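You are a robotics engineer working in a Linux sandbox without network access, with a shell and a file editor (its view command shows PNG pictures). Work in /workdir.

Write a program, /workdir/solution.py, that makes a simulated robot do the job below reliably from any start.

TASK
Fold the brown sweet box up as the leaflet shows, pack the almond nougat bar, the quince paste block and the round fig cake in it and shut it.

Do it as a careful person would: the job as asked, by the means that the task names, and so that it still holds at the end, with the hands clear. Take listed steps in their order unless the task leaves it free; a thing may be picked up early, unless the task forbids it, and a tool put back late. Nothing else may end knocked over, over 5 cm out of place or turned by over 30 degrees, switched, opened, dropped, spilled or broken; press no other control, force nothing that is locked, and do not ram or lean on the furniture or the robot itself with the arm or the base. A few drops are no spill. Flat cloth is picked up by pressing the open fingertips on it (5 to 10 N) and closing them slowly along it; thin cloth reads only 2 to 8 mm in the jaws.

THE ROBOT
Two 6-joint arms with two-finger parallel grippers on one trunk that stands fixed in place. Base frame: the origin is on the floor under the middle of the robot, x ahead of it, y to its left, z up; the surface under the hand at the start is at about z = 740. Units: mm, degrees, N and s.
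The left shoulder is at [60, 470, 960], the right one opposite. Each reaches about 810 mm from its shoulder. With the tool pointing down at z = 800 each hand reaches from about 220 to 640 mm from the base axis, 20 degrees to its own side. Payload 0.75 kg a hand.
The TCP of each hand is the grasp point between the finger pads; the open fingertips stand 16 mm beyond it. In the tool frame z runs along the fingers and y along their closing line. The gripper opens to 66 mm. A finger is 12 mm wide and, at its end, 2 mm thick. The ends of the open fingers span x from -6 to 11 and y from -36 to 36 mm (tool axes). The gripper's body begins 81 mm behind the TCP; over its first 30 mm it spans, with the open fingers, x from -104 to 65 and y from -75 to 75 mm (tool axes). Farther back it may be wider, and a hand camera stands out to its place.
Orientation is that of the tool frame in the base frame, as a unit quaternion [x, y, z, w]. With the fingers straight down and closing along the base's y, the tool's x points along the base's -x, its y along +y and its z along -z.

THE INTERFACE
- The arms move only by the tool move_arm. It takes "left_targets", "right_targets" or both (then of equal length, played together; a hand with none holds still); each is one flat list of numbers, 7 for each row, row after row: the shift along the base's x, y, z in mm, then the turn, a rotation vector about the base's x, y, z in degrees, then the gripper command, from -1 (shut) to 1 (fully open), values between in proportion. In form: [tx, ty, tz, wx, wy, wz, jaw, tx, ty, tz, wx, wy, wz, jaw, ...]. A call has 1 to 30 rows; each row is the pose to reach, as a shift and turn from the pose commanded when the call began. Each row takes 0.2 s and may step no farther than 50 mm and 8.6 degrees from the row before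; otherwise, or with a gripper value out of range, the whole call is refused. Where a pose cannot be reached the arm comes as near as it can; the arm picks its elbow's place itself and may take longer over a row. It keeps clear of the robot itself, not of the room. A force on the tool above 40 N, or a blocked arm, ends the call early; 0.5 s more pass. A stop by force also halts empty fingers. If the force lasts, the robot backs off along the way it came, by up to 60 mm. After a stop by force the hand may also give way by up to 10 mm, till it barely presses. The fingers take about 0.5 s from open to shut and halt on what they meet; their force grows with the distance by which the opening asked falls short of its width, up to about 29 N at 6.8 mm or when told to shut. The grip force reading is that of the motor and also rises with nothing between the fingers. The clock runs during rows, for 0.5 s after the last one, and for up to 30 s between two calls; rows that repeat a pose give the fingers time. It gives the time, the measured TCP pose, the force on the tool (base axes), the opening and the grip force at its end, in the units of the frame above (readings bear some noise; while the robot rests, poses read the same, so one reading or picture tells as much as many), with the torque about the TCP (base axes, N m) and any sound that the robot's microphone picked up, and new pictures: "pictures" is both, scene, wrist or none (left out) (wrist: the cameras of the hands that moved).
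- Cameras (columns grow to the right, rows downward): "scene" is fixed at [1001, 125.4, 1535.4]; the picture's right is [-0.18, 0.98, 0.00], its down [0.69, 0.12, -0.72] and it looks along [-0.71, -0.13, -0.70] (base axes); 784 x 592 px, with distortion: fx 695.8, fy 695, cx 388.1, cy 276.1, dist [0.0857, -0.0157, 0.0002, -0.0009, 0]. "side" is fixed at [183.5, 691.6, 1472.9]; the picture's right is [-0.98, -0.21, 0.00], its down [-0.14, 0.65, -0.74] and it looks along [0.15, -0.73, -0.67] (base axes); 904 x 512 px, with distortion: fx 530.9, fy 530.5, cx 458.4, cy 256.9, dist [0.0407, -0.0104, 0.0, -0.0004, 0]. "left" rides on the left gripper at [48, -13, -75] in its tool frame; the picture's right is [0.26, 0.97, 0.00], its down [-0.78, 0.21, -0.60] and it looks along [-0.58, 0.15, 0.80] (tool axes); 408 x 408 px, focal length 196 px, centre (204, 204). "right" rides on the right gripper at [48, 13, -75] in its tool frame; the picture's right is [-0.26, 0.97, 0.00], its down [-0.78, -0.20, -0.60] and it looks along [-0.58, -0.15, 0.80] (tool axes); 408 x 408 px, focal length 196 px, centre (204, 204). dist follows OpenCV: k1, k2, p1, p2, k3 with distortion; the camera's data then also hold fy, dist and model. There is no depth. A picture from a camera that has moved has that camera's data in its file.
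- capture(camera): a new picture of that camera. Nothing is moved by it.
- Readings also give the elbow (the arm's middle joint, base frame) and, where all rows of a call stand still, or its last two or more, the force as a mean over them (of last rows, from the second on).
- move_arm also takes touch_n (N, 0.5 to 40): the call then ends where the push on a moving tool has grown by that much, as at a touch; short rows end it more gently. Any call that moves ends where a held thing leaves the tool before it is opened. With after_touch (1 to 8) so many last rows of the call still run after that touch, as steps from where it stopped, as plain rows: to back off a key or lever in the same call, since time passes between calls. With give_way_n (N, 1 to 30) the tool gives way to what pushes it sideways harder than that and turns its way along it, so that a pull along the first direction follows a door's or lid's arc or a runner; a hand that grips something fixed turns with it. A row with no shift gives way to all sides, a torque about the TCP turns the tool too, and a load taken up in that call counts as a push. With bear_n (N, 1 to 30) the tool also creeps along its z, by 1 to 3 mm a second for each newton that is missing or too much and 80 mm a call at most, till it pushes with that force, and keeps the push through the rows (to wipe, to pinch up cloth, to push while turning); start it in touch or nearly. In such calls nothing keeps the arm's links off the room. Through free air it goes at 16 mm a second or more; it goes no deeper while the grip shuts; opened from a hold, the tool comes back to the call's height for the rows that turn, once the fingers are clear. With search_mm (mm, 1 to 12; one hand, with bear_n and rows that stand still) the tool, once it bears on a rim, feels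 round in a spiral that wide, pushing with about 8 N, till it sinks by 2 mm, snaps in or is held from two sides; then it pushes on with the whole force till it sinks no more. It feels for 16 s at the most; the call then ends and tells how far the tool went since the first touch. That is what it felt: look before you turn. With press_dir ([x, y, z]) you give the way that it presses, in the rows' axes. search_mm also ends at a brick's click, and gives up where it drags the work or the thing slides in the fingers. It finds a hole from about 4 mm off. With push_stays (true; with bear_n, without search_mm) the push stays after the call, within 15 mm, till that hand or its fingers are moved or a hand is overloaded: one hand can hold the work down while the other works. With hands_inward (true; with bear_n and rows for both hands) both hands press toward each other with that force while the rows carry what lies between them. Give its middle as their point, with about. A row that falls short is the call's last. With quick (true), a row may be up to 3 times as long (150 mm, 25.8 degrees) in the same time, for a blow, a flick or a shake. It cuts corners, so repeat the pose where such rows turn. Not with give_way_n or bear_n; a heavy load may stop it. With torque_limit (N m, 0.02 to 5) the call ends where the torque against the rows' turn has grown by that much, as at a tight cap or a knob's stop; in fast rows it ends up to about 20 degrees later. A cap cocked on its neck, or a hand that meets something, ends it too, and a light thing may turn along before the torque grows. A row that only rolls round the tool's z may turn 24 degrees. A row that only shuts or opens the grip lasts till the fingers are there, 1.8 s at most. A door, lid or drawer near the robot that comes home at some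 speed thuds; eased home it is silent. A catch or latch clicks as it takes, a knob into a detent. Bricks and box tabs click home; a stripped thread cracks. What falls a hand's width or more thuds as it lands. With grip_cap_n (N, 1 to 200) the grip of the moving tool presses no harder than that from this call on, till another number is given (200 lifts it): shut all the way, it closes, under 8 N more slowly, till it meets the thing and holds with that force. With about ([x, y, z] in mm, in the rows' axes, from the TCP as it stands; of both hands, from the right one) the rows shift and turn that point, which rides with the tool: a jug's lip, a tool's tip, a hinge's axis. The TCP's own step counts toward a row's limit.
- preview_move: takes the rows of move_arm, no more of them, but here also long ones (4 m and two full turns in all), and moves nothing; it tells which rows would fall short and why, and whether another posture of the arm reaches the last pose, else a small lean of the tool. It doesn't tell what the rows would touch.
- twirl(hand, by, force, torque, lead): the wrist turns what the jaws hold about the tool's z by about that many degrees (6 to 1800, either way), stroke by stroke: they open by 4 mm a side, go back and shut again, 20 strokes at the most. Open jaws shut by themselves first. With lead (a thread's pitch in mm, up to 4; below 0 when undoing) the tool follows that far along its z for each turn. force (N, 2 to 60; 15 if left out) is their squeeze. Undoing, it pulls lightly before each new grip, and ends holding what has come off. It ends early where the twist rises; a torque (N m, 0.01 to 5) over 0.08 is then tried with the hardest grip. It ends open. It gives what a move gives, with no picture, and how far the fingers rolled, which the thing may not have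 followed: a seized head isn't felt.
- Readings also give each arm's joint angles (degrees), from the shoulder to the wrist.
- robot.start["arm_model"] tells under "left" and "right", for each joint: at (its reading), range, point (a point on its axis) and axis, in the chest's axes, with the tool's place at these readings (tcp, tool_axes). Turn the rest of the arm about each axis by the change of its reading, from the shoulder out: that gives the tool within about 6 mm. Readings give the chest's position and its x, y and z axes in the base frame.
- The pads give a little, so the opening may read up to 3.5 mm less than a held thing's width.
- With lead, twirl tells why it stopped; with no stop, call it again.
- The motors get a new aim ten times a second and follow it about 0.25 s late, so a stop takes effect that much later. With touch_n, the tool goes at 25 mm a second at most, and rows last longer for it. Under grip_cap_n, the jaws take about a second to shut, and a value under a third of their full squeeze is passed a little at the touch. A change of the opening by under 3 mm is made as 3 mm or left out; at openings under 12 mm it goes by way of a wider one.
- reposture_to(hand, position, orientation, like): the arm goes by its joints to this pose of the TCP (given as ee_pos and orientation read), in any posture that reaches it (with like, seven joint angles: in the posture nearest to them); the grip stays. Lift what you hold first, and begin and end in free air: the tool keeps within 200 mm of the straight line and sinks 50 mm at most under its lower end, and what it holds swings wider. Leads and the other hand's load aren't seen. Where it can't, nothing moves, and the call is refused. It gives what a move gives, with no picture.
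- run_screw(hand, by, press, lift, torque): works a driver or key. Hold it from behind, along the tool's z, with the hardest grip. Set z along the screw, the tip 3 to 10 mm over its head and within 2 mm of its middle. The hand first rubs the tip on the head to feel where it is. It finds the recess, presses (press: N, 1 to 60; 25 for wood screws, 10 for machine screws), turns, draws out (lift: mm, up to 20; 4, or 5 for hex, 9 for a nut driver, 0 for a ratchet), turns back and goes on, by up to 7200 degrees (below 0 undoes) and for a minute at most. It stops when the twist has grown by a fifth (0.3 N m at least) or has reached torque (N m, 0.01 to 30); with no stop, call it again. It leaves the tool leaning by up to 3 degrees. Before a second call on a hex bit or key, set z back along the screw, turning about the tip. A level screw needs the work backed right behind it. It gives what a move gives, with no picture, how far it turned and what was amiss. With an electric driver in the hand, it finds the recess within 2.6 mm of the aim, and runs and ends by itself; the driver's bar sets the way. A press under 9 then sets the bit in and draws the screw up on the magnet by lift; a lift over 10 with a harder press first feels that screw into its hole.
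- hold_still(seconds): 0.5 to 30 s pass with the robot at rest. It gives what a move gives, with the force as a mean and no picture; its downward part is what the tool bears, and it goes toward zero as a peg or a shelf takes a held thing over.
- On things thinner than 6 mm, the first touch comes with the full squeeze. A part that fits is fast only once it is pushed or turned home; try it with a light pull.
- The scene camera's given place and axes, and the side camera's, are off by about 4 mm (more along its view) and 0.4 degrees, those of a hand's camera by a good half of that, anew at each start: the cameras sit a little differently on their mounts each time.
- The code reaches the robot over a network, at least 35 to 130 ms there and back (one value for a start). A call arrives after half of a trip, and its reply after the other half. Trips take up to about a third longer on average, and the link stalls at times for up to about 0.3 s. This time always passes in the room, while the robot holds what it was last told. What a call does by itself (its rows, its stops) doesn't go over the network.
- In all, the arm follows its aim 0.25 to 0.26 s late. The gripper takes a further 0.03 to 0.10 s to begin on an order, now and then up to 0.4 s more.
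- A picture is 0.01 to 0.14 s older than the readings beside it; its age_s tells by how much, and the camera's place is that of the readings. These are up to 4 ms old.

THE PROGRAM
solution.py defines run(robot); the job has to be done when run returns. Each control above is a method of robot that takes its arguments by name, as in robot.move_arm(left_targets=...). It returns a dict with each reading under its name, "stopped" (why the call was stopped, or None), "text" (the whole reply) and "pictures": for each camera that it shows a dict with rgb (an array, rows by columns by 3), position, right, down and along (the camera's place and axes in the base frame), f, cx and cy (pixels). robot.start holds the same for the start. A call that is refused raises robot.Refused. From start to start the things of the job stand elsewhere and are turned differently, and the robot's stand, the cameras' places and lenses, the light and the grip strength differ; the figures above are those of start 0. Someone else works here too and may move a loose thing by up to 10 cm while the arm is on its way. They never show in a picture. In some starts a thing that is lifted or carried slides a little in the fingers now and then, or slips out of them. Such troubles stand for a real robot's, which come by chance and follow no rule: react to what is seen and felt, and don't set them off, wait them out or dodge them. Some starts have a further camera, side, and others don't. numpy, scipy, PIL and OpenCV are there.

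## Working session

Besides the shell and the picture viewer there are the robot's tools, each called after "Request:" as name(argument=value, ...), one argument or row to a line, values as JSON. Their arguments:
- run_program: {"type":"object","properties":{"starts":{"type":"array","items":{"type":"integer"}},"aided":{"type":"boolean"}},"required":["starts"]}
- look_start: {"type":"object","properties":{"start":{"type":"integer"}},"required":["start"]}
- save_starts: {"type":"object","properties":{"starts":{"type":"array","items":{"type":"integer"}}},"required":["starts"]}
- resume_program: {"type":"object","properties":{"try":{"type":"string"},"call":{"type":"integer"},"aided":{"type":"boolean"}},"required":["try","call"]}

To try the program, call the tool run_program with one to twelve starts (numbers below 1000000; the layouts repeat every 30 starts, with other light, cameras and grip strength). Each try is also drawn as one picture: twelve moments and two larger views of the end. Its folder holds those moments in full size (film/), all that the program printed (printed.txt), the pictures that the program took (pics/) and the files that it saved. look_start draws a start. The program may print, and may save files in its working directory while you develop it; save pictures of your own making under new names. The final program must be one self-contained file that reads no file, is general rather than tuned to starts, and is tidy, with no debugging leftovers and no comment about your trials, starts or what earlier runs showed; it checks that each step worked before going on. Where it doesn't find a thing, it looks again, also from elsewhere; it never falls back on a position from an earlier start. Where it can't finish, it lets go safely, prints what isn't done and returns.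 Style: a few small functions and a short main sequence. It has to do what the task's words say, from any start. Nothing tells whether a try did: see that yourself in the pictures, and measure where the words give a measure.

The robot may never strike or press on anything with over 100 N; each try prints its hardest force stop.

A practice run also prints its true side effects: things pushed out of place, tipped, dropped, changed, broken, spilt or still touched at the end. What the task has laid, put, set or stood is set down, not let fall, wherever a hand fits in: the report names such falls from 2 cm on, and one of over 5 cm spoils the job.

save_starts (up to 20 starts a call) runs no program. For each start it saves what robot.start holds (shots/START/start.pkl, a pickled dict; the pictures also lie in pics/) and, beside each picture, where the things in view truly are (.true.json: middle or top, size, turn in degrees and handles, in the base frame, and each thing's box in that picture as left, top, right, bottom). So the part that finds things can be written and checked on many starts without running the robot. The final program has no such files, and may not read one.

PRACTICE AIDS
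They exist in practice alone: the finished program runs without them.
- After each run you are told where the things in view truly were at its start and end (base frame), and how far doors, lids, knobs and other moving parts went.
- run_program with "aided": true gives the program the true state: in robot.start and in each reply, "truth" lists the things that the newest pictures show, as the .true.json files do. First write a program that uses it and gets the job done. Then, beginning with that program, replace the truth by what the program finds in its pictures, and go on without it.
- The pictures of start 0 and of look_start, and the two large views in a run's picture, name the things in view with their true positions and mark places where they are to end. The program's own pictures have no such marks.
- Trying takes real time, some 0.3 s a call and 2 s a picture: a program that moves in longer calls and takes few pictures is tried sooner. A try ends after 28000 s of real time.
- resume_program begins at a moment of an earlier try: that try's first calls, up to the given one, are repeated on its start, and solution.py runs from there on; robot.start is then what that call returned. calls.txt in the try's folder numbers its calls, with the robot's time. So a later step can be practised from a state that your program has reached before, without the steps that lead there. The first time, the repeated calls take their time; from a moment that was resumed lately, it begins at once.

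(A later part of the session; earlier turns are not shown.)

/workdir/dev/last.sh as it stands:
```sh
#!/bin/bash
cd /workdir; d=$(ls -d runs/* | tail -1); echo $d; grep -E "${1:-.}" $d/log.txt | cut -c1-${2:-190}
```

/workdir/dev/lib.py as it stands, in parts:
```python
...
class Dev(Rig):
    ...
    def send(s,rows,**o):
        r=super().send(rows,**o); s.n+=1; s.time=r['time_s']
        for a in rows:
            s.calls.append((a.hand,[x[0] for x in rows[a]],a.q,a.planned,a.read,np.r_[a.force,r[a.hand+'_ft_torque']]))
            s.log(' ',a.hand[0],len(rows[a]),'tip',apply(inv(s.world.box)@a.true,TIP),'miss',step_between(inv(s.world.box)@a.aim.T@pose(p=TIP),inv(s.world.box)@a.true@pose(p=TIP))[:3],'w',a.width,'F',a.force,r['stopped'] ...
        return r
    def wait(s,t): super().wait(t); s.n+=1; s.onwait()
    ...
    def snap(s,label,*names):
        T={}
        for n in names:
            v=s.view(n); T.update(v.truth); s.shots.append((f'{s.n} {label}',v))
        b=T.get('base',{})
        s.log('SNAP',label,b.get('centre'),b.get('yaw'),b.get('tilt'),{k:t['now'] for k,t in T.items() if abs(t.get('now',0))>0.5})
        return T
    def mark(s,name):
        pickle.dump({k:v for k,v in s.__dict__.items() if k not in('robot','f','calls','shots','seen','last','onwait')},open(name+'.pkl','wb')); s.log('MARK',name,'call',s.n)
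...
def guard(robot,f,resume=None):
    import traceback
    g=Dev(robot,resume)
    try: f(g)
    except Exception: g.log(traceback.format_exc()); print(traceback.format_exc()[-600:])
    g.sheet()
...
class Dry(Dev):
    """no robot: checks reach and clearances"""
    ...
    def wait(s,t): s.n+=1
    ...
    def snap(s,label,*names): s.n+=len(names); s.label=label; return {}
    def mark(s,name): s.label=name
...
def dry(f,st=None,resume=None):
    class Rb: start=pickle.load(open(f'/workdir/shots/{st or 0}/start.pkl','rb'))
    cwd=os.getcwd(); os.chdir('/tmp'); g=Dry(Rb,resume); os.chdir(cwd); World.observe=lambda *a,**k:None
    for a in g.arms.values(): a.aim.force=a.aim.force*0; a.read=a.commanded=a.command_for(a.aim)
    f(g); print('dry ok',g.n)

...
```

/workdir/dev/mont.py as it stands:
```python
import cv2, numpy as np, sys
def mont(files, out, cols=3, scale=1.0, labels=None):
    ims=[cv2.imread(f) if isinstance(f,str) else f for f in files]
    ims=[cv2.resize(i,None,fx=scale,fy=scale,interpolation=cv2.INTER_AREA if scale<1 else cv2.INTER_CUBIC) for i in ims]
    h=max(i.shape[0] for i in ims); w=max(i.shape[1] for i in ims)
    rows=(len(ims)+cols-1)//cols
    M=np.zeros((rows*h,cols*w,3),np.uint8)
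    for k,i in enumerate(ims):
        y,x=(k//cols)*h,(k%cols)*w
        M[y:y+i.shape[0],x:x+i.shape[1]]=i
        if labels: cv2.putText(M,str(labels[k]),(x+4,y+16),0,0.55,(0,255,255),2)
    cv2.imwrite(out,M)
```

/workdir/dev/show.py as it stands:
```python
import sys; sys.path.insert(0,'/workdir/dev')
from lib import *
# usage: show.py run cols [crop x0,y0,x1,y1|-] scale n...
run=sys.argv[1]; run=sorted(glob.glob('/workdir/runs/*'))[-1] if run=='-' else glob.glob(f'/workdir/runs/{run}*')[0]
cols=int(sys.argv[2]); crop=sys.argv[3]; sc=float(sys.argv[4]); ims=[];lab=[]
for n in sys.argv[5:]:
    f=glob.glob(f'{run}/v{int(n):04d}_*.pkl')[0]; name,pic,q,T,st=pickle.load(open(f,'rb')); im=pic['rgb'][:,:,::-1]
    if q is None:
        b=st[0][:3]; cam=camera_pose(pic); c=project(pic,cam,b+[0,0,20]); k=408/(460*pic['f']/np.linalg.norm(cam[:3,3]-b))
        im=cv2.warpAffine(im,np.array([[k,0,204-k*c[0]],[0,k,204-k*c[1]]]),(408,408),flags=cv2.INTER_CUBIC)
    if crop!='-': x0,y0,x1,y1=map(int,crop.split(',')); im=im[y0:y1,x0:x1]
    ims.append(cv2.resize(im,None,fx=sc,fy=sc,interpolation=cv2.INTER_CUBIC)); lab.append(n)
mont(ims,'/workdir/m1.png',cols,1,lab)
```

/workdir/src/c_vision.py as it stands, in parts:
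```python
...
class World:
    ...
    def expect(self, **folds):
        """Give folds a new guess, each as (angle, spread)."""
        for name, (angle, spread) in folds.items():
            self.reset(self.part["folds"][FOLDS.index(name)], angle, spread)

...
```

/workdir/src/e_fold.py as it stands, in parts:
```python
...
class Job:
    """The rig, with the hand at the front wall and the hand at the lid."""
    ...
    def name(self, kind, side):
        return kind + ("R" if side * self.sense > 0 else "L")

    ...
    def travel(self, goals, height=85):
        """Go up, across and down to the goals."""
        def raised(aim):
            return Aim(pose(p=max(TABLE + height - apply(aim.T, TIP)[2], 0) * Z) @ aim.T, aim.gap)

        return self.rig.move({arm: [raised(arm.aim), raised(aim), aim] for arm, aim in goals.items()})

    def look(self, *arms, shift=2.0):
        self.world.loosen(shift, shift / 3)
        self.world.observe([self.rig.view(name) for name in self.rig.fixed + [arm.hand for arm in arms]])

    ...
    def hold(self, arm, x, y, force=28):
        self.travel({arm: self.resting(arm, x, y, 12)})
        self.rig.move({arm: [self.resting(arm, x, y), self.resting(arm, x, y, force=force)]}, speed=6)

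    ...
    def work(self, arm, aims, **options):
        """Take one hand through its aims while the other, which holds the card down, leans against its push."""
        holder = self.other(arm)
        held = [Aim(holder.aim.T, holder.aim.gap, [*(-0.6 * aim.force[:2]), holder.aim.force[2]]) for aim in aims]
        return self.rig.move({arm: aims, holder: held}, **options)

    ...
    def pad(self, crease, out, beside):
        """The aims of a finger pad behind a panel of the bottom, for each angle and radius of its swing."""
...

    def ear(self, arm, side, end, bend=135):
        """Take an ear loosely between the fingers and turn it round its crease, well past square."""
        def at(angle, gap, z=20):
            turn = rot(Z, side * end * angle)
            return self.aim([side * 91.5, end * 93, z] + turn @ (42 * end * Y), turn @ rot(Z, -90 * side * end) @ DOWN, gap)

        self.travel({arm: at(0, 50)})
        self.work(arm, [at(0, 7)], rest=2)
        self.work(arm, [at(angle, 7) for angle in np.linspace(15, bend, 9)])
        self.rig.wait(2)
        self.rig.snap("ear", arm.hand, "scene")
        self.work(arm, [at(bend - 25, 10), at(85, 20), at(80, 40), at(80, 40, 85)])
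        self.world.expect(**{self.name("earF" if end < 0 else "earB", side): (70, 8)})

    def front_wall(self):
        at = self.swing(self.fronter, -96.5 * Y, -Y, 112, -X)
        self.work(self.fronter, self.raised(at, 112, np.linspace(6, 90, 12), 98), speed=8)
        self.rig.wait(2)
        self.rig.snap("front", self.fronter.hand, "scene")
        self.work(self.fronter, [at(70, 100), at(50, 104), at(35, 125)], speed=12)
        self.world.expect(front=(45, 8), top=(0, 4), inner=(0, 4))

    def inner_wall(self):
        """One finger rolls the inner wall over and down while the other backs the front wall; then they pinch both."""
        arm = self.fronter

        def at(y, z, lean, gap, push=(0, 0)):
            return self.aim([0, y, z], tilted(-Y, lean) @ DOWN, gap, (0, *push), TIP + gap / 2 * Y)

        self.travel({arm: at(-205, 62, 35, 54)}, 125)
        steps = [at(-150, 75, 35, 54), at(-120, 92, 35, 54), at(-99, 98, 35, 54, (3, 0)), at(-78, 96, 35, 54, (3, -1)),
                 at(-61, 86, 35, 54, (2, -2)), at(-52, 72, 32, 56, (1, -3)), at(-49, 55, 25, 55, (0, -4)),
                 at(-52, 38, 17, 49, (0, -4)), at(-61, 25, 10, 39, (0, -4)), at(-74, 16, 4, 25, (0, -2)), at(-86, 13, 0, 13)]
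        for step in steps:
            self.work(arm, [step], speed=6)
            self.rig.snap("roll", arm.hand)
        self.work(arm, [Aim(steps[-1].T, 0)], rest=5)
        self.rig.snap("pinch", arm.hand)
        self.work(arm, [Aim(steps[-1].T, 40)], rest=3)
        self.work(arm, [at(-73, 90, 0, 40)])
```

Request:
resume_program(
  try="021_start19",
  call=96,
  aided=true,
)

```text
start 19: the program ran to its end; ended at 280 s after 53 calls; force stops 1, the hardest at 40 N; side effects: none; picture: runs/023_start19/film.png
truly, at the start (base frame, mm): brown sweet box middle [404.0, -196.0, 741.0], turned -3.0 degrees; almond nougat bar middle [308.0, -535.0, 750.0], turned -124.0 degrees; brown sweet box inside top [404.0, -194.0, 743.0], turned -3.0 degrees; quince paste block middle [447.0, -585.0, 751.0], turned -19.0 degrees; round fig cake middle [399.0, 275.0, 751.0], turned 48.0 degrees; brown sweet box left lid wing middle [307.0, 54.0, 741.0], turned to 0.0 degrees (shut 90.0, open 0.0); brown sweet box left back ear middle [292.0, -68.0, 741.0], turned to 0.0 degrees (shut 90.0, open 0.0); brown sweet box lid middle [415.0, 45.0, 741.0], turned to 0.0 degrees (shut 90.0, open 0.0); brown sweet box back wall middle [409.0, -72.0, 741.0], turned to -0.0 degrees (shut 90.0, open 0.0); brown sweet box left side middle [286.0, -190.0, 741.0], turned to 0.0 degrees (shut 90.0, open 0.0); brown sweet box lid flap middle [420.0, 159.0, 741.0], turned to 0.0 degrees (shut 90.0, open 0.0); brown sweet box right lid wing middle [523.0, 44.0, 741.0], turned to 0.0 degrees (shut 90.0, open 0.0); brown sweet box right back ear middle [527.0, -79.0, 741.0], turned to 0.0 degrees (shut 90.0, open 0.0); brown sweet box inner wall middle [395.0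, -378.0, 741.0], turned to -0.0 degrees (shut 90.0, open 0.0); brown sweet box wall top middle [396.0, -349.0, 741.0], turned to -0.0 degrees (shut 90.0, open 0.0); brown sweet box front wall middle [398.0, -319.0, 741.0], turned to -0.0 degrees (shut 90.0, open 0.0)
truly, at the end (base frame, mm): brown sweet box middle [425.0, 4.0, 742.0], turned 7.0 degrees; almond nougat bar middle [308.0, -535.0, 750.0], turned -124.0 degrees; brown sweet box inside top [425.0, 5.0, 743.0], turned 7.0 degrees; quince paste block middle [447.0, -585.0, 751.0], turned -19.0 degrees; round fig cake middle [399.0, 407.0, 751.0], turned 59.0 degrees; brown sweet box back wall middle [411.0, 126.0, 741.0], turned to -0.0 degrees (shut 90.0, open 0.0); brown sweet box left back ear middle [310.0, 112.0, 768.0], turned to -20.1 degrees (shut 90.0, open 0.0); brown sweet box right back ear middle [509.0, 137.0, 767.0], turned to 0.0 degrees (shut 90.0, open 0.0); brown sweet box lid middle [397.0, 243.0, 741.0], turned to 0.0 degrees (shut 90.0, open 0.0); brown sweet box left side middle [334.0, -7.0, 768.0], turned to 89.5 degrees (shut 90.0, open 0.0); brown sweet box left lid wing middle [290.0, 234.0, 742.0], turned to 0.1 degrees (shut 90.0, open 0.0); brown sweet box right side middle [523.0, 15.0, 767.0], turned to 74.4 degrees (shut 90.0, open 0.0); brown sweet box right lid wing middle [504.0, 259.0, 742.0], turned to 0.1 degrees (shut 90.0, open 0.0); brown sweet box front wall middle [439.0, -119.0, 742.0], turned to 0.0 degrees (shut 90.0, open 0.0); brown sweet box lid flap middle [384.0, 356.0, 742.0], turned to 0.7 degrees (shut 90.0, open 0.0); brown sweet box left front ear middle [338.0, -128.0, 768.0], turned to -19.9 degrees (shut 90.0, open 0.0)
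truly, parts that move: brown sweet box left lid wing turns from 90 (shut) to 0 (open) degrees: 0 at the start, 0 to 0.1 on the way, 0.1 at the end; brown sweet box left back ear turns from 90 (shut) to 0 (open) degrees: 0 at the start, -43.9 to 0.1 on the way, -20.1 at the end; brown sweet box lid turns from 90 (shut) to 0 (open) degrees: 0 at the start, 0 to 0 on the way, 0 at the end; brown sweet box back wall turns from 90 (shut) to 0 (open) degrees: -0 at the start, -0 to -0 on the way, -0 at the end; brown sweet box left side turns from 90 (shut) to 0 (open) degrees: 0 at the start, 0 to 153 on the way, 89.5 at the end; brown sweet box lid flap turns from 90 (shut) to 0 (open) degrees: 0 at the start, 0 to 0.7 on the way, 0.7 at the end; brown sweet box right lid wing turns from 90 (shut) to 0 (open) degrees: 0 at the start, 0 to 0.1 on the way, 0.1 at the end; brown sweet box right back ear turns from 90 (shut) to 0 (open) degrees: 0 at the start, 0 to 0 on the way, 0 at the end
```

```bash
cd /workdir && bash dev/last.sh 'LOOK|SNAP|MARK|Error|Fail|reach|sound|stop|click' 220
```

```text
runs/023_start19
[101 t=177.1 w=15] SNAP bend 150 6 [382.0, -4.0, 741.0] 0.0 0 {'sideL': 141.4, 'earBL': -7.3, 'earFL': -6.7, 'sideR': 74.5}
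[103 t=177.1 w=21] SNAP held 3 [382.0, -4.0, 741.0] 0.0 0 {'sideL': 146.9, 'earBL': -24.4, 'earFL': -24.2, 'sideR': 74.5}
[105 t=184.2 w=26] SNAP rest [382.0, -4.0, 741.0] 0.0 0 {'sideL': 85.7, 'earFL': -8.5, 'earBL': -8.6, 'sideR': 74.5}
[107 t=187.7 w=32] SNAP bend 160 10 [382.0, -3.0, 741.0] 0.0 0 {'sideL': 145.8, 'earBL': -17.8, 'earFL': -17.7, 'sideR': 74.5}
[109 t=187.7 w=39] SNAP held 3 [382.0, -3.0, 741.0] 0.0 0 {'sideL': 153.0, 'earBL': -43.9, 'earFL': -43.6, 'sideR': 74.5}
[111 t=194.7 w=44] SNAP rest [382.0, -3.0, 741.0] 0.0 0 {'sideL': 89.5, 'earFL': -20.2, 'earBL': -20.2, 'sideR': 74.5}
[112 t=199.2 w=52]   r 17 tip [-23.2 -46.   33.4] miss [0. 0. 0.] w 65.7 F [-1.2 -2.9  6.4] stopped in row 17 (right hand): the force on the tool passed its limit at 40 N (the readings are from after the stop); the comma
[112 t=199.2 w=52]   l 17 tip [  3.5 121.8   3.1] miss [0. 0. 0.] w 49.8 F [ 1.5 -0.9  2.2] stopped in row 17 (right hand): the force on the tool passed its limit at 40 N (the readings are from after the stop); the comma
[113 t=199.2 w=52] SNAP bend 170 15 [383.0, -3.0, 741.0] 1.0 0 {'sideL': 148.9, 'earBL': -33.3, 'earFL': -33.1, 'sideR': 74.5}
[115 t=199.2 w=58] SNAP held 3 [383.0, -3.0, 741.0] 1.0 0 {'sideL': 148.9, 'earBL': -34.5, 'earFL': -34.0, 'sideR': 74.5}
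[117 t=205.8 w=63] SNAP rest [403.0, 2.0, 742.0] 3.0 0 {'sideL': 89.6, 'earFL': -19.9, 'earBL': -20.1, 'sideR': 74.5}
[119 t=209.9 w=69] SNAP bend 170 15 [423.0, 3.0, 742.0] 6.0 0 {'sideL': 89.6, 'earFL': -19.9, 'earBL': -20.1, 'sideR': 74.4}
[121 t=209.9 w=79] SNAP held 15 [423.0, 3.0, 742.0] 6.0 0 {'sideL': 89.6, 'earFL': -19.9, 'earBL': -20.1, 'sideR': 74.4}
[123 t=229.2 w=82] SNAP rest [423.0, 3.0, 742.0] 6.0 0 {'sideL': 89.6, 'earBL': -20.1, 'earFL': -19.9, 'sideR': 74.4}
[125 t=233.3 w=86] SNAP bend 175 22 [425.0, 3.0, 742.0] 7.0 0 {'earFL': -19.9, 'sideL': 89.5, 'earBL': -20.1, 'sideR': 74.4}
[127 t=233.3 w=89] SNAP held 3 [425.0, 3.0, 742.0] 7.0 0 {'earFL': -19.9, 'sideL': 89.5, 'earBL': -20.1, 'sideR': 74.4}
[129 t=240.8 w=93] SNAP rest [425.0, 3.0, 742.0] 7.0 0 {'sideL': 89.5, 'earBL': -20.1, 'earFL': -19.9, 'sideR': 74.4}
[132 t=248.1 w=99] SNAP bend 175 15 [425.0, 3.0, 741.0] 7.0 0 {'sideL': 89.5, 'earBL': -20.1, 'earFL': -19.9, 'sideR': 74.4}
[134 t=248.1 w=101] SNAP held 0.5 [425.0, 3.0, 741.0] 7.0 0 {'sideL': 89.5, 'earBL': -20.1, 'earFL': -19.9, 'sideR': 74.4}
[136 t=252.8 w=104] SNAP rest [425.0, 3.0, 742.0] 7.0 0 {'earBL': -20.1, 'sideR': 74.4, 'sideL': 89.5}
[138 t=256.9 w=108] SNAP bend 175 15 [425.0, 3.0, 741.0] 7.0 0 {'sideL': 89.5, 'earBL': -20.1, 'earFL': -19.9, 'sideR': 74.4}
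[140 t=256.9 w=113] SNAP held 3 [425.0, 3.0, 741.0] 7.0 0 {'sideL': 89.5, 'earBL': -20.1, 'earFL': -19.9, 'sideR': 74.4}
[142 t=264.1 w=117] SNAP rest [425.0, 3.0, 742.0] 7.0 0 {'earBL': -20.1, 'sideR': 74.4, 'sideL': 89.5}
[144 t=268.3 w=120] SNAP bend 175 15 [425.0, 3.0, 741.0] 7.0 0 {'sideL': 89.5, 'earBL': -20.1, 'earFL': -19.9, 'sideR': 74.4}
[146 t=268.3 w=126] SNAP held 3 [425.0, 4.0, 741.0] 7.0 0 {'sideL': 89.5, 'earBL': -20.1, 'earFL': -19.9, 'sideR': 74.4}
[148 t=275.5 w=130] SNAP rest [425.0, 4.0, 742.0] 7.0 0 {'earBL': -20.1, 'sideR': 74.4, 'sideL': 89.5}
[149 t=279.9 w=133] MARK sides call 149
```

```bash
cd /workdir
python - <<'EOF'
s=open('/workdir/src/e_fold.py').read()
s=s.replace('''        self.travel({arm: at(0, 50)})
        self.work(arm, [at(0, 7)], rest=2)
        self.work(arm, [at(angle, 7) for angle in np.linspace(15, bend, 9)])
        self.rig.wait(2)
        self.rig.snap("ear", arm.hand, "scene")
''','''        self.travel({arm: at(-10, 56)})
        self.work(arm, [at(-10, 7)], rest=2)
        self.work(arm, [at(angle, 7) for angle in np.linspace(5, bend, 9)])
        self.rig.wait(2)
''').replace('bend=135','bend=142')
s=s.replace('''    def inner_wall(self):''','''    def straighten(self, side):
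        at = self.pad(np.array([91.5 * side, -40, 0]), side * X, -Y)
        self.travel({self.fronter: at(50, 52)}, 110)
        self.work(self.fronter, [at(75, 44), at(94, 44, 0, 1.5), at(70, 46)], speed=6)

    def inner_wall(self):''')
s=s.replace("np.linspace(6, 90, 12), 98)","np.linspace(6, 104, 13), 92)")
open('/workdir/src/e_fold.py','w').write(s)
EOF
cat > solution.py <<'EOF'
import sys; sys.path.insert(0,'/workdir/dev')
from lib import *
def main(g):
    j=Job(g); F,H=j.fronter,j.lidder
    j.hold(H,0,125,20)
    for side in(-1,1):
        at=j.pad(np.array([91.5*side,-55,0]),side*X,-Y)
        j.travel({F:at(60,46)})
        for b,f,t in((154,14,5),):
            j.work(F,[at(a,46,0,np.interp(a,[120,b],[2,f])) for a in np.linspace(80,b,7)],speed=8)
            g.wait(t); g.snap(f'held {t}',F.hand)
            j.work(F,[at(a,44) for a in np.linspace(b-15,65,6)],speed=10); g.snap('rest',F.hand)
        g.world.expect(**{j.name('side',side):(88,5),j.name('earF',side):(-15,8),j.name('earB',side):(-15,8)})
    j.look(F); g.mark('sides')
    for side in(1,-1): j.ear(F,side,-1)
    j.hold(F,0,-150,15)
    for side in(1,-1): j.ear(H,side,1)
    j.look(H); g.mark('ears')
    j.hold(H,0,25,22)
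    j.front_wall(); j.look(F); g.mark('front')
    for side in(1,-1): j.straighten(side); g.snap('straight',F.hand)
    g.mark('straight')
    j.inner_wall()
    g.snap('end','scene','side',F.hand); g.mark('inner')
P='/workdir/runs/021_start19/mid.pkl'
def run(robot): guard(robot,main,P)
if __name__=='__main__': Dry.verbose=True; dry(main,19,P)
EOF
python solution.py | cut -c1-200
```

```text
dry 100  [('r', [-12.0, -42.0, 40.0]), ('l', [4.0, 118.0, 7.0])] {'rf:sideL': 0}
dry 109 held 5 [('r', [88.0, -46.0, 60.0]), ('l', [4.0, 118.0, 7.0])] {'rf:sideR': 1}
dry 115 sides [('r', [100.0, -131.0, 25.0]), ('l', [4.0, 118.0, 7.0])] {'rf:earFR': -2}
dry 116 sides [('r', [69.0, -53.0, 31.0]), ('l', [4.0, 118.0, 7.0])] {'rf:earFR': -5, 'rf:sideR': 1}
dry 120 sides [('r', [-100.0, -132.0, 22.0]), ('l', [4.0, 118.0, 7.0])] {'rf:earFL': -3}
dry 121 sides [('r', [-63.0, -52.0, 28.0]), ('l', [4.0, 118.0, 7.0])] {'rf:earFL': -6}
dry 127 sides [('l', [103.0, 135.0, 25.0]), ('r', [7.0, -145.0, 6.0])] {'lf:earBR': 0}
dry 128 sides [('l', [69.0, 53.0, 31.0]), ('r', [7.0, -145.0, 6.0])] {'lf:earBR': -5, 'lf:sideR': 1}
dry 131 sides [('l', [-99.0, 132.0, 22.0])] {'lplat': 29}
dry 132 sides [('l', [-99.0, 132.0, 22.0]), ('r', [7.0, -145.0, 6.0])] {'lplat': 29, 'lf:earBL': -3}
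dry 133 sides [('l', [-63.0, 52.0, 28.0]), ('r', [7.0, -145.0, 6.0])] {'lf:earBL': -6}
dry 142 ears [('r', [12.0, -170.0, 15.0]), ('l', [9.0, 18.0, 11.0])] {'rf:inner': 1}
dry 143 ears [('r', [9.0, -37.0, 110.0]), ('l', [9.0, 18.0, 11.0])] {'hands': 1}
dry 147 front [('r', [12.0, -167.0, 93.0]), ('l', [9.0, 18.0, 11.0])] {'hands': 1}
dry 151 front [('r', [94.0, -28.0, 56.0])] {'hands': 4}
dry 152 front [('r', [85.0, -31.0, 64.0]), ('l', [9.0, 18.0, 11.0])] {'hands': 2}
dry 154 straight [('r', [-96.0, -29.0, 52.0])] {'rplat': 25, 'hands': 1}
dry 155 straight [('r', [-76.0, -26.0, 68.0]), ('l', [9.0, 18.0, 11.0])] {'hands': 1, 'rf:sideL': -1}
dry 157 straight [('r', [2.0, -228.0, 49.0])] {'hands': 11}
dry 158 straight [('r', [5.0, -167.0, 66.0]), ('l', [9.0, 18.0, 11.0])] {'rf:inner': -3}
dry 160 roll [('r', [7.0, -135.0, 94.0]), ('l', [9.0, 18.0, 11.0])] {'rf:inner': -4}
dry 168 roll [('r', [4.0, -69.0, 66.0]), ('l', [9.0, 18.0, 11.0])] {'hands': 15}
dry 170 roll [('r', [4.0, -67.0, 52.0]), ('l', [9.0, 18.0, 11.0])] {'hands': 4}
dry 172 roll [('r', [4.0, -68.0, 39.0]), ('l', [9.0, 18.0, 11.0])] {'hands': 4}
dry 174 roll [('r', [4.0, -73.0, 30.0]), ('l', [9.0, 18.0, 11.0])] {'hands': 3}
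dry 176 roll [('r', [4.0, -79.0, 24.0]), ('l', [9.0, 18.0, 11.0])] {'hands': 1}
dry 178 roll [('r', [4.0, -85.0, 21.0]), ('l', [9.0, 18.0, 11.0])] {'hands': 2}
dry 180 roll [('r', [4.0, -85.0, 21.0]), ('l', [9.0, 18.0, 11.0])] {'hands': 4}
dry 182 pinch [('r', [4.0, -85.0, 21.0]), ('l', [9.0, 18.0, 11.0])] {'hands': 4}
dry 183 pinch [('r', [6.0, -86.0, 113.0]), ('l', [9.0, 18.0, 11.0])] {'hands': 2}
dry ok 186
```

```bash
cd /workdir && sed -i 's/j.hold(H,0,25,22)/j.hold(H,5,140,22)/; s/Dry.verbose=True; //' solution.py && python solution.py | cut -c1-200
```

```text
dry 131 sides [('l', [-99.0, 132.0, 22.0])] {'lplat': 29}
dry 132 sides [('l', [-99.0, 132.0, 22.0]), ('r', [7.0, -145.0, 6.0])] {'lplat': 29}
dry 154 straight [('r', [-96.0, -29.0, 52.0])] {'rplat': 25}
dry ok 186
```

Request:
resume_program(
  try="021_start19",
  call=96,
  aided=true,
)

```text
start 19: the program ran to its end; ended at 354 s after 91 calls; force stops 0; side effects: none; picture: runs/024_start19/film.png
truly, at the start (base frame, mm): brown sweet box middle [404.0, -196.0, 741.0], turned -3.0 degrees; almond nougat bar middle [308.0, -535.0, 750.0], turned -124.0 degrees; brown sweet box inside top [404.0, -194.0, 743.0], turned -3.0 degrees; quince paste block middle [447.0, -585.0, 751.0], turned -19.0 degrees; round fig cake middle [399.0, 275.0, 751.0], turned 48.0 degrees; brown sweet box left lid wing middle [307.0, 54.0, 741.0], turned to 0.0 degrees (shut 90.0, open 0.0); brown sweet box left back ear middle [292.0, -68.0, 741.0], turned to 0.0 degrees (shut 90.0, open 0.0); brown sweet box lid middle [415.0, 45.0, 741.0], turned to 0.0 degrees (shut 90.0, open 0.0); brown sweet box back wall middle [409.0, -72.0, 741.0], turned to -0.0 degrees (shut 90.0, open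 0.0); brown sweet box left side middle [286.0, -190.0, 741.0], turned to 0.0 degrees (shut 90.0, open 0.0); brown sweet box lid flap middle [420.0, 159.0, 741.0], turned to 0.0 degrees (shut 90.0, open 0.0); brown sweet box right lid wing middle [523.0, 44.0, 741.0], turned to 0.0 degrees (shut 90.0, open 0.0); brown sweet box right back ear middle [527.0, -79.0, 741.0], turned to 0.0 degrees (shut 90.0, open 0.0); brown sweet box inner wall middle [395.0, -378.0, 741.0], turned to -0.0 degrees (shut 90.0, open 0.0); brown sweet box wall top middle [396.0, -349.0, 741.0], turned to -0.0 degrees (shut 90.0, open 0.0); brown sweet box front wall middle [398.0, -319.0, 741.0], turned to -0.0 degrees (shut 90.0, open 0.0)
truly, at the end (base frame, mm): brown sweet box middle [387.0, 3.0, 741.0], turned 1.0 degrees; almond nougat bar middle [308.0, -535.0, 750.0], turned -124.0 degrees; brown sweet box inside top [387.0, 5.0, 743.0], turned 1.0 degrees; quince paste block middle [447.0, -585.0, 751.0], turned -19.0 degrees; round fig cake middle [398.0, 408.0, 751.0], turned 57.0 degrees; brown sweet box back wall middle [385.0, 127.0, 742.0], turned to 0.0 degrees (shut 90.0, open 0.0); brown sweet box inner wall middle [389.0, -104.0, 806.0], turned to 34.1 degrees (shut 90.0, open 0.0); brown sweet box right back ear middle [449.0, 104.0, 769.0], turned to 77.3 degrees (shut 90.0, open 0.0); brown sweet box left back ear middle [322.0, 103.0, 768.0], turned to 76.1 degrees (shut 90.0, open 0.0); brown sweet box wall top middle [389.0, -125.0, 786.0], turned to 55.4 degrees (shut 90.0, open 0.0); brown sweet box front wall middle [389.0, -110.0, 762.0], turned to 51.5 degrees (shut 90.0, open 0.0); brown sweet box right front ear middle [452.0, -91.0, 769.0], turned to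 85.2 degrees (shut 90.0, open 0.0); brown sweet box lid middle [383.0, 245.0, 742.0], turned to -0.0 degrees (shut 90.0, open 0.0); brown sweet box left front ear middle [326.0, -92.0, 768.0], turned to 86.8 degrees (shut 90.0, open 0.0); brown sweet box right side middle [480.0, 5.0, 768.0], turned to 87.3 degrees (shut 90.0, open 0.0); brown sweet box right lid wing middle [490.0, 250.0, 742.0], turned to 0.1 degrees (shut 90.0, open 0.0)
truly, parts that move: brown sweet box left lid wing turns from 90 (shut) to 0 (open) degrees: 0 at the start, 0 to 0.1 on the way, 0.1 at the end; brown sweet box left back ear turns from 90 (shut) to 0 (open) degrees: 0 at the start, -43.4 to 137 on the way, 76.1 at the end; brown sweet box lid turns from 90 (shut) to 0 (open) degrees: 0 at the start, 0 to 0 on the way, -0 at the end; brown sweet box back wall turns from 90 (shut) to 0 (open) degrees: -0 at the start, -0 to 2.5 on the way, 0 at the end; brown sweet box left side turns from 90 (shut) to 0 (open) degrees: 0 at the start, 0 to 152.4 on the way, 89.9 at the end; brown sweet box lid flap turns from 90 (shut) to 0 (open) degrees: 0 at the start, 0 to 0 on the way, 0 at the end; brown sweet box right lid wing turns from 90 (shut) to 0 (open) degrees: 0 at the start, 0 to 0.1 on the way, 0.1 at the end; brown sweet box right back ear turns from 90 (shut) to 0 (open) degrees: 0 at the start, -29 to 139.2 on the way, 77.3 at the end
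```

```bash
cd /workdir && bash dev/last.sh 'LOOK|SNAP|MARK|Error|Fail|reach|sound|stop|click' 220 | sed "s/'//g; s/\.0,/,/g"
```

```text
runs/024_start19
[102 t=177.4 w=26] SNAP held 5 [383, -3, 741.0] 1.0 0 {sideL: 152.4, earBL: -43.4, earFL: -43, sideR: 74.5}
[104 t=186.5 w=32] SNAP rest [383, -3, 741.0] 1.0 0 {sideL: 89.2, earFL: -19, earBL: -19.2, sideR: 74.5}
[108 t=193.5 w=52] SNAP held 5 [383, -3, 741.0] 1.0 0 {earBR: -29, sideR: 148.7, earFR: -28.7, earBL: -19.2, sideL: 89.2, earFL: -19.0}
[110 t=202.6 w=57] SNAP rest [383, -3, 741.0] 1.0 0 {sideR: 87, earFR: -11.5, earBR: -11.6, earBL: -19.2, sideL: 89.2}
[113 t=202.6 w=60] LOOK box [387.5  -2.8   0.9] err [4.6 0.1 0.3] sideR=89/87.0 earFR=-12/-11.5 earBR=-18/-11.6 sideL=88/89.2 earFL=-18/? earBL=-19/-19.2
[113 t=202.6 w=60] MARK sides call 113
[138 t=281.1 w=187] LOOK box [387.6  -2.8   1. ] err [ 4.9 -0.2  0.3] sideR=88/81.9 earFR=72/76.9 earBR=75/77.6 sideL=87/86.3 earFL=70/74.9 earBL=71/76.4
[138 t=281.1 w=187] MARK ears call 138
[147 t=303.4 w=231] SNAP front [383, -3, 741.0] 1.0 0 {inner: 7.8, earBR: 77.6, top: 23.4, earBL: 76.3, front: 91, earFR: 93.7, earFL: 93.5, sideR: 79.7, sideL: 80.5}
[151 t=309.5 w=239] LOOK box [389.4  -2.6   1.4] err [ 6.5 -0.2  0.5] front=46/48.2 top=9/12.3 inner=9/1.4 sideR=87/? earFR=72/78.1 earBR=75/77.6 sideL=88/? earFL=70/78.8 earBL=71/76.3
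[151 t=309.5 w=239] MARK front call 151
[154 t=318.1 w=253] SNAP straight [383, -3, 741.0] 1.0 0 {sideR: 87.2, earBR: 77.6, earFR: 84.3, earBL: 76.3, front: 46.6, top: 12.3, inner: 1.4}
[157 t=324.2 w=263] SNAP straight [383, -3, 741.0] 1.0 0 {sideL: 89.1, earBR: 77.6, earFL: 86.1, earBL: 76.3, front: 46.3, top: 12.2, inner: 1.4, earFR: 84.2}
[157 t=324.2 w=263] MARK straight call 157
[160 t=332.4 w=275] SNAP roll [383, -2, 741.0] 1.0 0 {inner: 1.4, top: 12.2, earBR: 77.6, earBL: 76.3, front: 52.7, earFR: 84.6, earFL: 86.3}
[162 t=334.3 w=278] SNAP roll [383, -2, 744.0] 1.0 1 {back: 1.4, inner: 1.4, top: 12.2, earBR: 77.6, front: 68.6, earBL: 76.3, earFR: 86.7, earFL: 87.6}
[164 t=336.0 w=282] SNAP roll [383, -2, 746.0] 1.0 3 {back: 2.5, inner: 1.6, top: 13.6, front: 82.6, earBR: 77.6, earBL: 76.3, earFR: 88.6, earFL: 88.9}
[166 t=337.5 w=285] SNAP roll [383, -2, 746.0] 1.0 2 {back: 2.5, inner: 5.7, top: 20.4, front: 90.5, earBR: 77.6, earBL: 76.3, earFR: 90.8, earFL: 90.1, sideR: 85.4}
[168 t=339.0 w=288] SNAP roll [383, -2, 745.0] 1.0 2 {top: 40.4, back: 2.1, inner: 11.9, front: 90.6, earBR: 77.6, earFR: 92.1, earBL: 76.3, earFL: 90.2, sideR: 85.4, sideL: 88.0}
[170 t=340.9 w=291] SNAP roll [383, -2, 741.0] 1.0 0 {top: 59.1, inner: 11.6, front: 90.5, earBR: 77.6, earFR: 93.8, earBL: 76.3, earFL: 90.1, sideR: 86, sideL: 88.0}
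[172 t=342.2 w=294] SNAP roll [383, -2, 741.0] 1.0 0 {top: 79.2, inner: 12.6, front: 90.5, earFR: 94.9, earBR: 77.6, earFL: 90, earBL: 76.3, sideR: 87.9, sideL: 88.7}
[174 t=343.5 w=296] SNAP roll [383, -2, 741.0] 1.0 0 {top: 96.7, inner: 14.7, front: 90.5, earFR: 93.7, earBR: 77.6, earFL: 90, earBL: 76.3, sideR: 90.4, sideL: 89.9}
[175 t=345.1 w=298]   r 2 tip [  2.2 -78.8  26.2] miss [0. 0. 0.] w 40.3 F [0.3 1.  2.4] stopped in row 2 (right hand): the held thing left the tool; the commanded pose is now the measured one 
[175 t=345.1 w=298]   l 2 tip [  7.  135.5   2.6] miss [0. 0. 0.] w 49.4 F [-0.5  0.9  6.5] stopped in row 2 (right hand): the held thing left the tool; the commanded pose is now the measured one 
[176 t=345.1 w=299] SNAP roll [383, -2, 741.0] 1.0 0 {inner: 30.2, top: 97.5, front: 90.4, earFR: 91.7, earBR: 77.6, earFL: 90, earBL: 76.3, sideR: 90.5, sideL: 90.0}
[177 t=346.8 w=301]   r 3 tip [  5.6 -83.   27.7] miss [0. 0. 0.] w 25.5 F [-0.3 -0.5  2. ] stopped in row 3 (right hand): the held thing left the tool; the commanded pose is now the measured one 
[177 t=346.8 w=301]   l 3 tip [  8.4 134.9   3.5] miss [0. 0. 0.] w 49.0 F [-0.2 -0.4  0.3] stopped in row 3 (right hand): the held thing left the tool; the commanded pose is now the measured one 
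[178 t=346.8 w=302] SNAP roll [386, 1, 741.0] 1.0 0 {top: 96.3, inner: 50.9, front: 88.5, earFR: 89.5, earBR: 77.5, earFL: 89.5, earBL: 76.2, sideR: 90.3, sideL: 90.0}
[180 t=348.4 w=306] SNAP roll [388, 2, 742.0] 1.0 0 {top: 96.6, inner: 63.4, front: 88.9, earFR: 89.6, earBR: 77.4, earFL: 89.6, earBL: 76.1, sideR: 90.3, sideL: 90.0}
[182 t=350.3 w=309] SNAP pinch [388, 2, 742.0] 1.0 0 {top: 96.1, inner: 64.2, front: 88.9, earFR: 89.6, earBR: 77.4, earFL: 89.6, earBL: 76.1, sideR: 90.3, sideL: 90.0}
[187 t=353.8 w=317] SNAP end [387, 3, 741.0] 1.0 0 {inner: 34.1, earBR: 77.3, earBL: 76.1, top: 55.4, front: 51.5, earFR: 85.2, earFL: 86.8, sideR: 87.3}
[187 t=353.8 w=317] MARK inner call 187
```

```bash
cd /workdir && python dev/show.py - 4 - 0.9 174 176 180 182 && grep -E '^\[1([78])' runs/024_start19/log.txt | grep ' r ' | cut -c1-100; tail -22 runs/024_start19/calls.txt | cut -c1-200
```

```text
[171 t=342.2 w=293]   r 3 tip [  2.5 -77.1  42.5] miss [ 2.5 -3.1 -0.9] w 56.6 F [-2.9 -4.6  4.3]  
[173 t=343.5 w=295]   r 3 tip [  2.5 -76.3  32.4] miss [ 2.5 -0.8  1.5] w 48.6 F [-2.4 -3.2  4.4]  
[175 t=345.1 w=298]   r 2 tip [  2.2 -78.8  26.2] miss [0. 0. 0.] w 40.3 F [0.3 1.  2.4] stopped in 
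[177 t=346.8 w=301]   r 3 tip [  5.6 -83.   27.7] miss [0. 0. 0.] w 25.5 F [-0.3 -0.5  2. ] stopped 
[179 t=348.4 w=305]   r 4 tip [  7.1 -84.7  28.5] miss [ 7.1  7.8 15.5] w 17.5 F [-2.8 -2.2  1.8]  
[181 t=350.3 w=309]   r 6 tip [  7.1 -84.6  28.5] miss [ 7.1  7.9 15.5] w 17.5 F [-2.6 -2.6  2.5]  
[183 t=352.4 w=312]   r 4 tip [  7.  -83.8  28.7] miss [ 7.   8.7 15.7] w 40.3 F [0.3 1.  0.5]  
[184 t=353.8 w=315]   r 4 tip [  5.9 -86.2 102.3] miss [ 5.9  6.8 12.3] w 40.3 F [ 0.1  0.3 -2.3]  
166 337.6 s capture
167 339.0 s move_arm
168 339.1 s capture
169 340.9 s move_arm
170 340.9 s capture
171 342.2 s move_arm
172 342.3 s capture
173 343.5 s move_arm
174 343.6 s capture
175 345.1 s move_arm
176 345.2 s capture
177 346.8 s move_arm
178 346.9 s capture
179 348.4 s move_arm
180 348.4 s capture
181 350.3 s move_arm
182 350.4 s capture
183 352.4 s move_arm
184 353.8 s move_arm
185 353.9 s capture
186 354.1 s capture
187 354.2 s capture
```

View /workdir/m1.png

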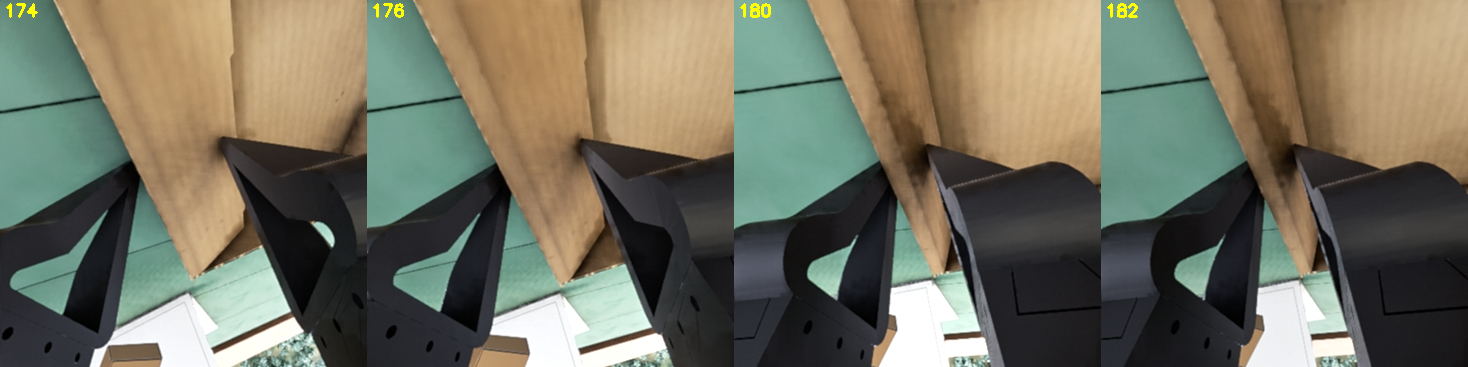

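```bash
cd /workdir
python - <<'EOF'
s=open('/workdir/src/e_fold.py').read()
i=s.index('        self.travel({arm: at(-205, 62')
s=s[:i]+'''        self.travel({arm: at(-205, 62, 35, 54)}, 125)
        self.work(arm, [at(-150, 75, 35, 54), at(-120, 92, 35, 54), at(-99, 98, 35, 54, (3, 0)),
                        at(-78, 96, 35, 54, (3, -1)), at(-61, 86, 35, 54, (2, -2))], speed=6)
        self.work(arm, [at(-52, 72, 32, 56, (1, -3)), at(-49, 55, 25, 55, (0, -4)), at(-52, 38, 17, 49, (0, -4)),
                        at(-60, 23, 10, 40, (0, -4)), at(-71, 13, 4, 28, (0, -2)), at(-73, 9, 0, 26)], speed=3)
        self.rig.snap("roll", arm.hand)
        self.work(arm, [Aim(at(-86, 9, 0, 12).T, 0)], rest=5, speed=3)
        self.rig.snap("pinch", arm.hand)
        self.work(arm, [at(-73, 9, 0, 40)], rest=3)
        self.work(arm, [at(-73, 90, 0, 40)])


'''
open('/workdir/src/e_fold.py','w').write(s)
EOF
sed -i "s/'w',a.width,'F'/'w',a.width,r[a.hand+'_finger_force'],'F'/" dev/lib.py
cat > solution.py <<'EOF'
import sys; sys.path.insert(0,'/workdir/dev')
from lib import *
def main(g):
    j=Job(g); F,H=j.fronter,j.lidder
    j.inner_wall()
    g.snap('end','scene','side',F.hand); g.mark('inner')
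P='/workdir/runs/024_start19/straight.pkl'
def run(robot): guard(robot,main,P)
if __name__=='__main__': dry(main,19,P)
EOF
python solution.py | cut -c1-200
```

```text
dry ok 168
```

Request:
resume_program(
  try="024_start19",
  call=157,
  aided=true,
)

```text
start 19: the program ran to its end; ended at 348 s after 11 calls; force stops 0; side effects: sweet box back is still touched; sweet box lid is still touched; picture: runs/025_start19/film.png
truly, at the start (base frame, mm): brown sweet box middle [404.0, -196.0, 741.0], turned -3.0 degrees; almond nougat bar middle [308.0, -535.0, 750.0], turned -124.0 degrees; brown sweet box inside top [404.0, -194.0, 743.0], turned -3.0 degrees; quince paste block middle [447.0, -585.0, 751.0], turned -19.0 degrees; round fig cake middle [399.0, 275.0, 751.0], turned 48.0 degrees; brown sweet box left lid wing middle [307.0, 54.0, 741.0], turned to 0.0 degrees (shut 90.0, open 0.0); brown sweet box left back ear middle [292.0, -68.0, 741.0], turned to 0.0 degrees (shut 90.0, open 0.0); brown sweet box lid middle [415.0, 45.0, 741.0], turned to 0.0 degrees (shut 90.0, open 0.0); brown sweet box back wall middle [409.0, -72.0, 741.0], turned to -0.0 degrees (shut 90.0, open 0.0); brown sweet box left side middle [286.0, -190.0, 741.0], turned to 0.0 degrees (shut 90.0, open 0.0); brown sweet box lid flap middle [420.0, 159.0, 741.0], turned to 0.0 degrees (shut 90.0, open 0.0); brown sweet box right lid wing middle [523.0, 44.0, 741.0], turned to 0.0 degrees (shut 90.0, open 0.0); brown sweet box right back ear middle [527.0, -79.0, 741.0], turned to 0.0 degrees (shut 90.0, open 0.0); brown sweet box inner wall middle [395.0, -378.0, 741.0], turned to -0.0 degrees (shut 90.0, open 0.0); brown sweet box wall top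 middle [396.0, -349.0, 741.0], turned to -0.0 degrees (shut 90.0, open 0.0); brown sweet box front wall middle [398.0, -319.0, 741.0], turned to -0.0 degrees (shut 90.0, open 0.0)
truly, at the end (base frame, mm): brown sweet box middle [383.0, -2.0, 741.0], turned 1.0 degrees; almond nougat bar middle [308.0, -535.0, 750.0], turned -124.0 degrees; brown sweet box inside top [383.0, -1.0, 743.0], turned 1.0 degrees; quince paste block middle [447.0, -585.0, 751.0], turned -19.0 degrees; round fig cake middle [398.0, 402.0, 751.0], turned 56.0 degrees; brown sweet box back wall middle [381.0, 121.0, 741.0], turned to -0.0 degrees (shut 90.0, open 0.0); brown sweet box inner wall middle [385.0, -110.0, 806.0], turned to 36.6 degrees (shut 90.0, open 0.0); brown sweet box right back ear middle [446.0, 98.0, 769.0], turned to 77.5 degrees (shut 90.0, open 0.0); brown sweet box wall top middle [385.0, -131.0, 786.0], turned to 53.6 degrees (shut 90.0, open 0.0); brown sweet box left back ear middle [318.0, 97.0, 768.0], turned to 76.2 degrees (shut 90.0, open 0.0); brown sweet box front wall middle [385.0, -116.0, 762.0], turned to 51.2 degrees (shut 90.0, open 0.0); brown sweet box right front ear middle [448.0, -97.0, 769.0], turned to 85.1 degrees (shut 90.0, open 0.0); brown sweet box left front ear middle [322.0, -98.0, 768.0], turned to 86.7 degrees (shut 90.0, open 0.0); brown sweet box lid middle [379.0, 239.0, 741.0], turned to 0.0 degrees (shut 90.0, open 0.0); brown sweet box right lid wing middle [487.0, 244.0, 742.0], turned to 0.1 degrees (shut 90.0, open 0.0); brown sweet box right side middle [476.0, -1.0, 768.0], turned to 87.3 degrees (shut 90.0, open 0.0)
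truly, parts that move: brown sweet box left lid wing turns from 90 (shut) to 0 (open) degrees: 0 at the start, 0 to 0.1 on the way, 0.1 at the end; brown sweet box left back ear turns from 90 (shut) to 0 (open) degrees: 0 at the start, -43.4 to 137 on the way, 76.2 at the end; brown sweet box lid turns from 90 (shut) to 0 (open) degrees: 0 at the start, 0 to 0 on the way, 0 at the end; brown sweet box back wall turns from 90 (shut) to 0 (open) degrees: -0 at the start, -0 to 1.5 on the way, -0 at the end; brown sweet box left side turns from 90 (shut) to 0 (open) degrees: 0 at the start, 0 to 152.4 on the way, 90 at the end; brown sweet box lid flap turns from 90 (shut) to 0 (open) degrees: 0 at the start, 0 to 0 on the way, 0 at the end; brown sweet box right lid wing turns from 90 (shut) to 0 (open) degrees: 0 at the start, 0 to 0.1 on the way, 0.1 at the end; brown sweet box right back ear turns from 90 (shut) to 0 (open) degrees: 0 at the start, -29 to 139.2 on the way, 77.5 at the end
```

```bash
cd /workdir && bash dev/last.sh 'LOOK|SNAP|MARK|Error|Fail|reach|sound|stop|click| r ' 240 | sed "s/'//g; s/\.0,/,/g"
```

```text
runs/025_start19
[158 t=329.7 w=8]   r 24 tip [  -1.9 -227.3   47.2] miss [-1.9 -0.2  0.7] w 54.0 0.0 F [0.1 0.4 1.6]  
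[159 t=336.2 w=19]   r 29 tip [ -0.6 -86.8  68.4] miss [-0.6 -3.7 -2.1] w 53.6 0.1 F [-4.5 -7.2  2. ]  
[160 t=342.2 w=30]   r 27 tip [  2.8 -84.6  14.1] miss [2.8 1.4 5.1] w 26.6 2.5 F [-2.6 -3.7  5.7]  
[161 t=342.2 w=31] SNAP roll [383, -2, 741.0] 1.0 0 {inner: 58.6, front: 90.2, top: 97.6, earFR: 90, earBR: 77.6, earFL: 89.7, earBL: 76.3, sideR: 90.4, sideL: 90.0}
[162 t=344.4 w=35]   r 7 tip [  2.7 -87.4  13.9] miss [2.7 4.6 4.9] w 20.9 27.0 F [1.5 2.8 0.5]  
[163 t=344.4 w=35] SNAP pinch [383, -2, 742.0] 1.0 0 {inner: 73.6, front: 88.8, top: 89.4, earFR: 89.6, earBR: 77.6, earFL: 89.5, earBL: 76.3, sideR: 90.2, sideL: 90.0}
[164 t=345.9 w=38]   r 4 tip [  2.6 -88.9  12.7] miss [2.6 4.1 3.7] w 39.9 1.1 F [ 5.1  5.7 -0.8]  
[165 t=347.3 w=40]   r 4 tip [  0.3 -93.2  90.8] miss [ 0.3 -0.2  0.8] w 39.9 0.0 F [-0.3  0.4 -1.4]  
[168 t=347.3 w=43] SNAP end [383, -2, 741.0] 1.0 0 {inner: 36.6, earBR: 77.5, top: 53.6, earBL: 76.2, front: 51.2, earFR: 85.1, earFL: 86.7, sideR: 87.3}
[168 t=347.3 w=43] MARK inner call 168
```

```bash
cd /workdir && python - <<'EOF'
s=open('/workdir/src/e_fold.py').read()
i=s.index('        self.work(arm, [at(-52, 72')
s=s[:i]+'''        self.work(arm, [at(-52, 72, 32, 56, (1, -3)), at(-49, 55, 25, 55, (0, -4)), at(-50, 38, 17, 51, (0, -4)),
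                        at(-57, 22, 8, 42, (0, -4)), at(-66, 12, -3, 35, (0, -1)), at(-67, 9, -14, 41)], speed=3.5)
        self.rig.snap("roll", arm.hand)
        for y in (-73, -79, -85, -90):
            self.work(arm, [at(y, 9 + (-70 - y) * 0.2, -14, (y + 98) * 0.97 + 10 - 3)], rest=2, speed=3)
            self.rig.snap("pinch", arm.hand)
        self.work(arm, [Aim(at(-88, 9, 0, 10).T, 0)], rest=3, speed=3)
        self.rig.snap("pinch", arm.hand)
        self.work(arm, [at(-73, 9, 0, 40)], rest=3)
        self.work(arm, [at(-73, 90, 0, 40)])


'''
open('/workdir/src/e_fold.py','w').write(s)
EOF
python solution.py | cut -c1-200
```

```text
dry ok 176
```

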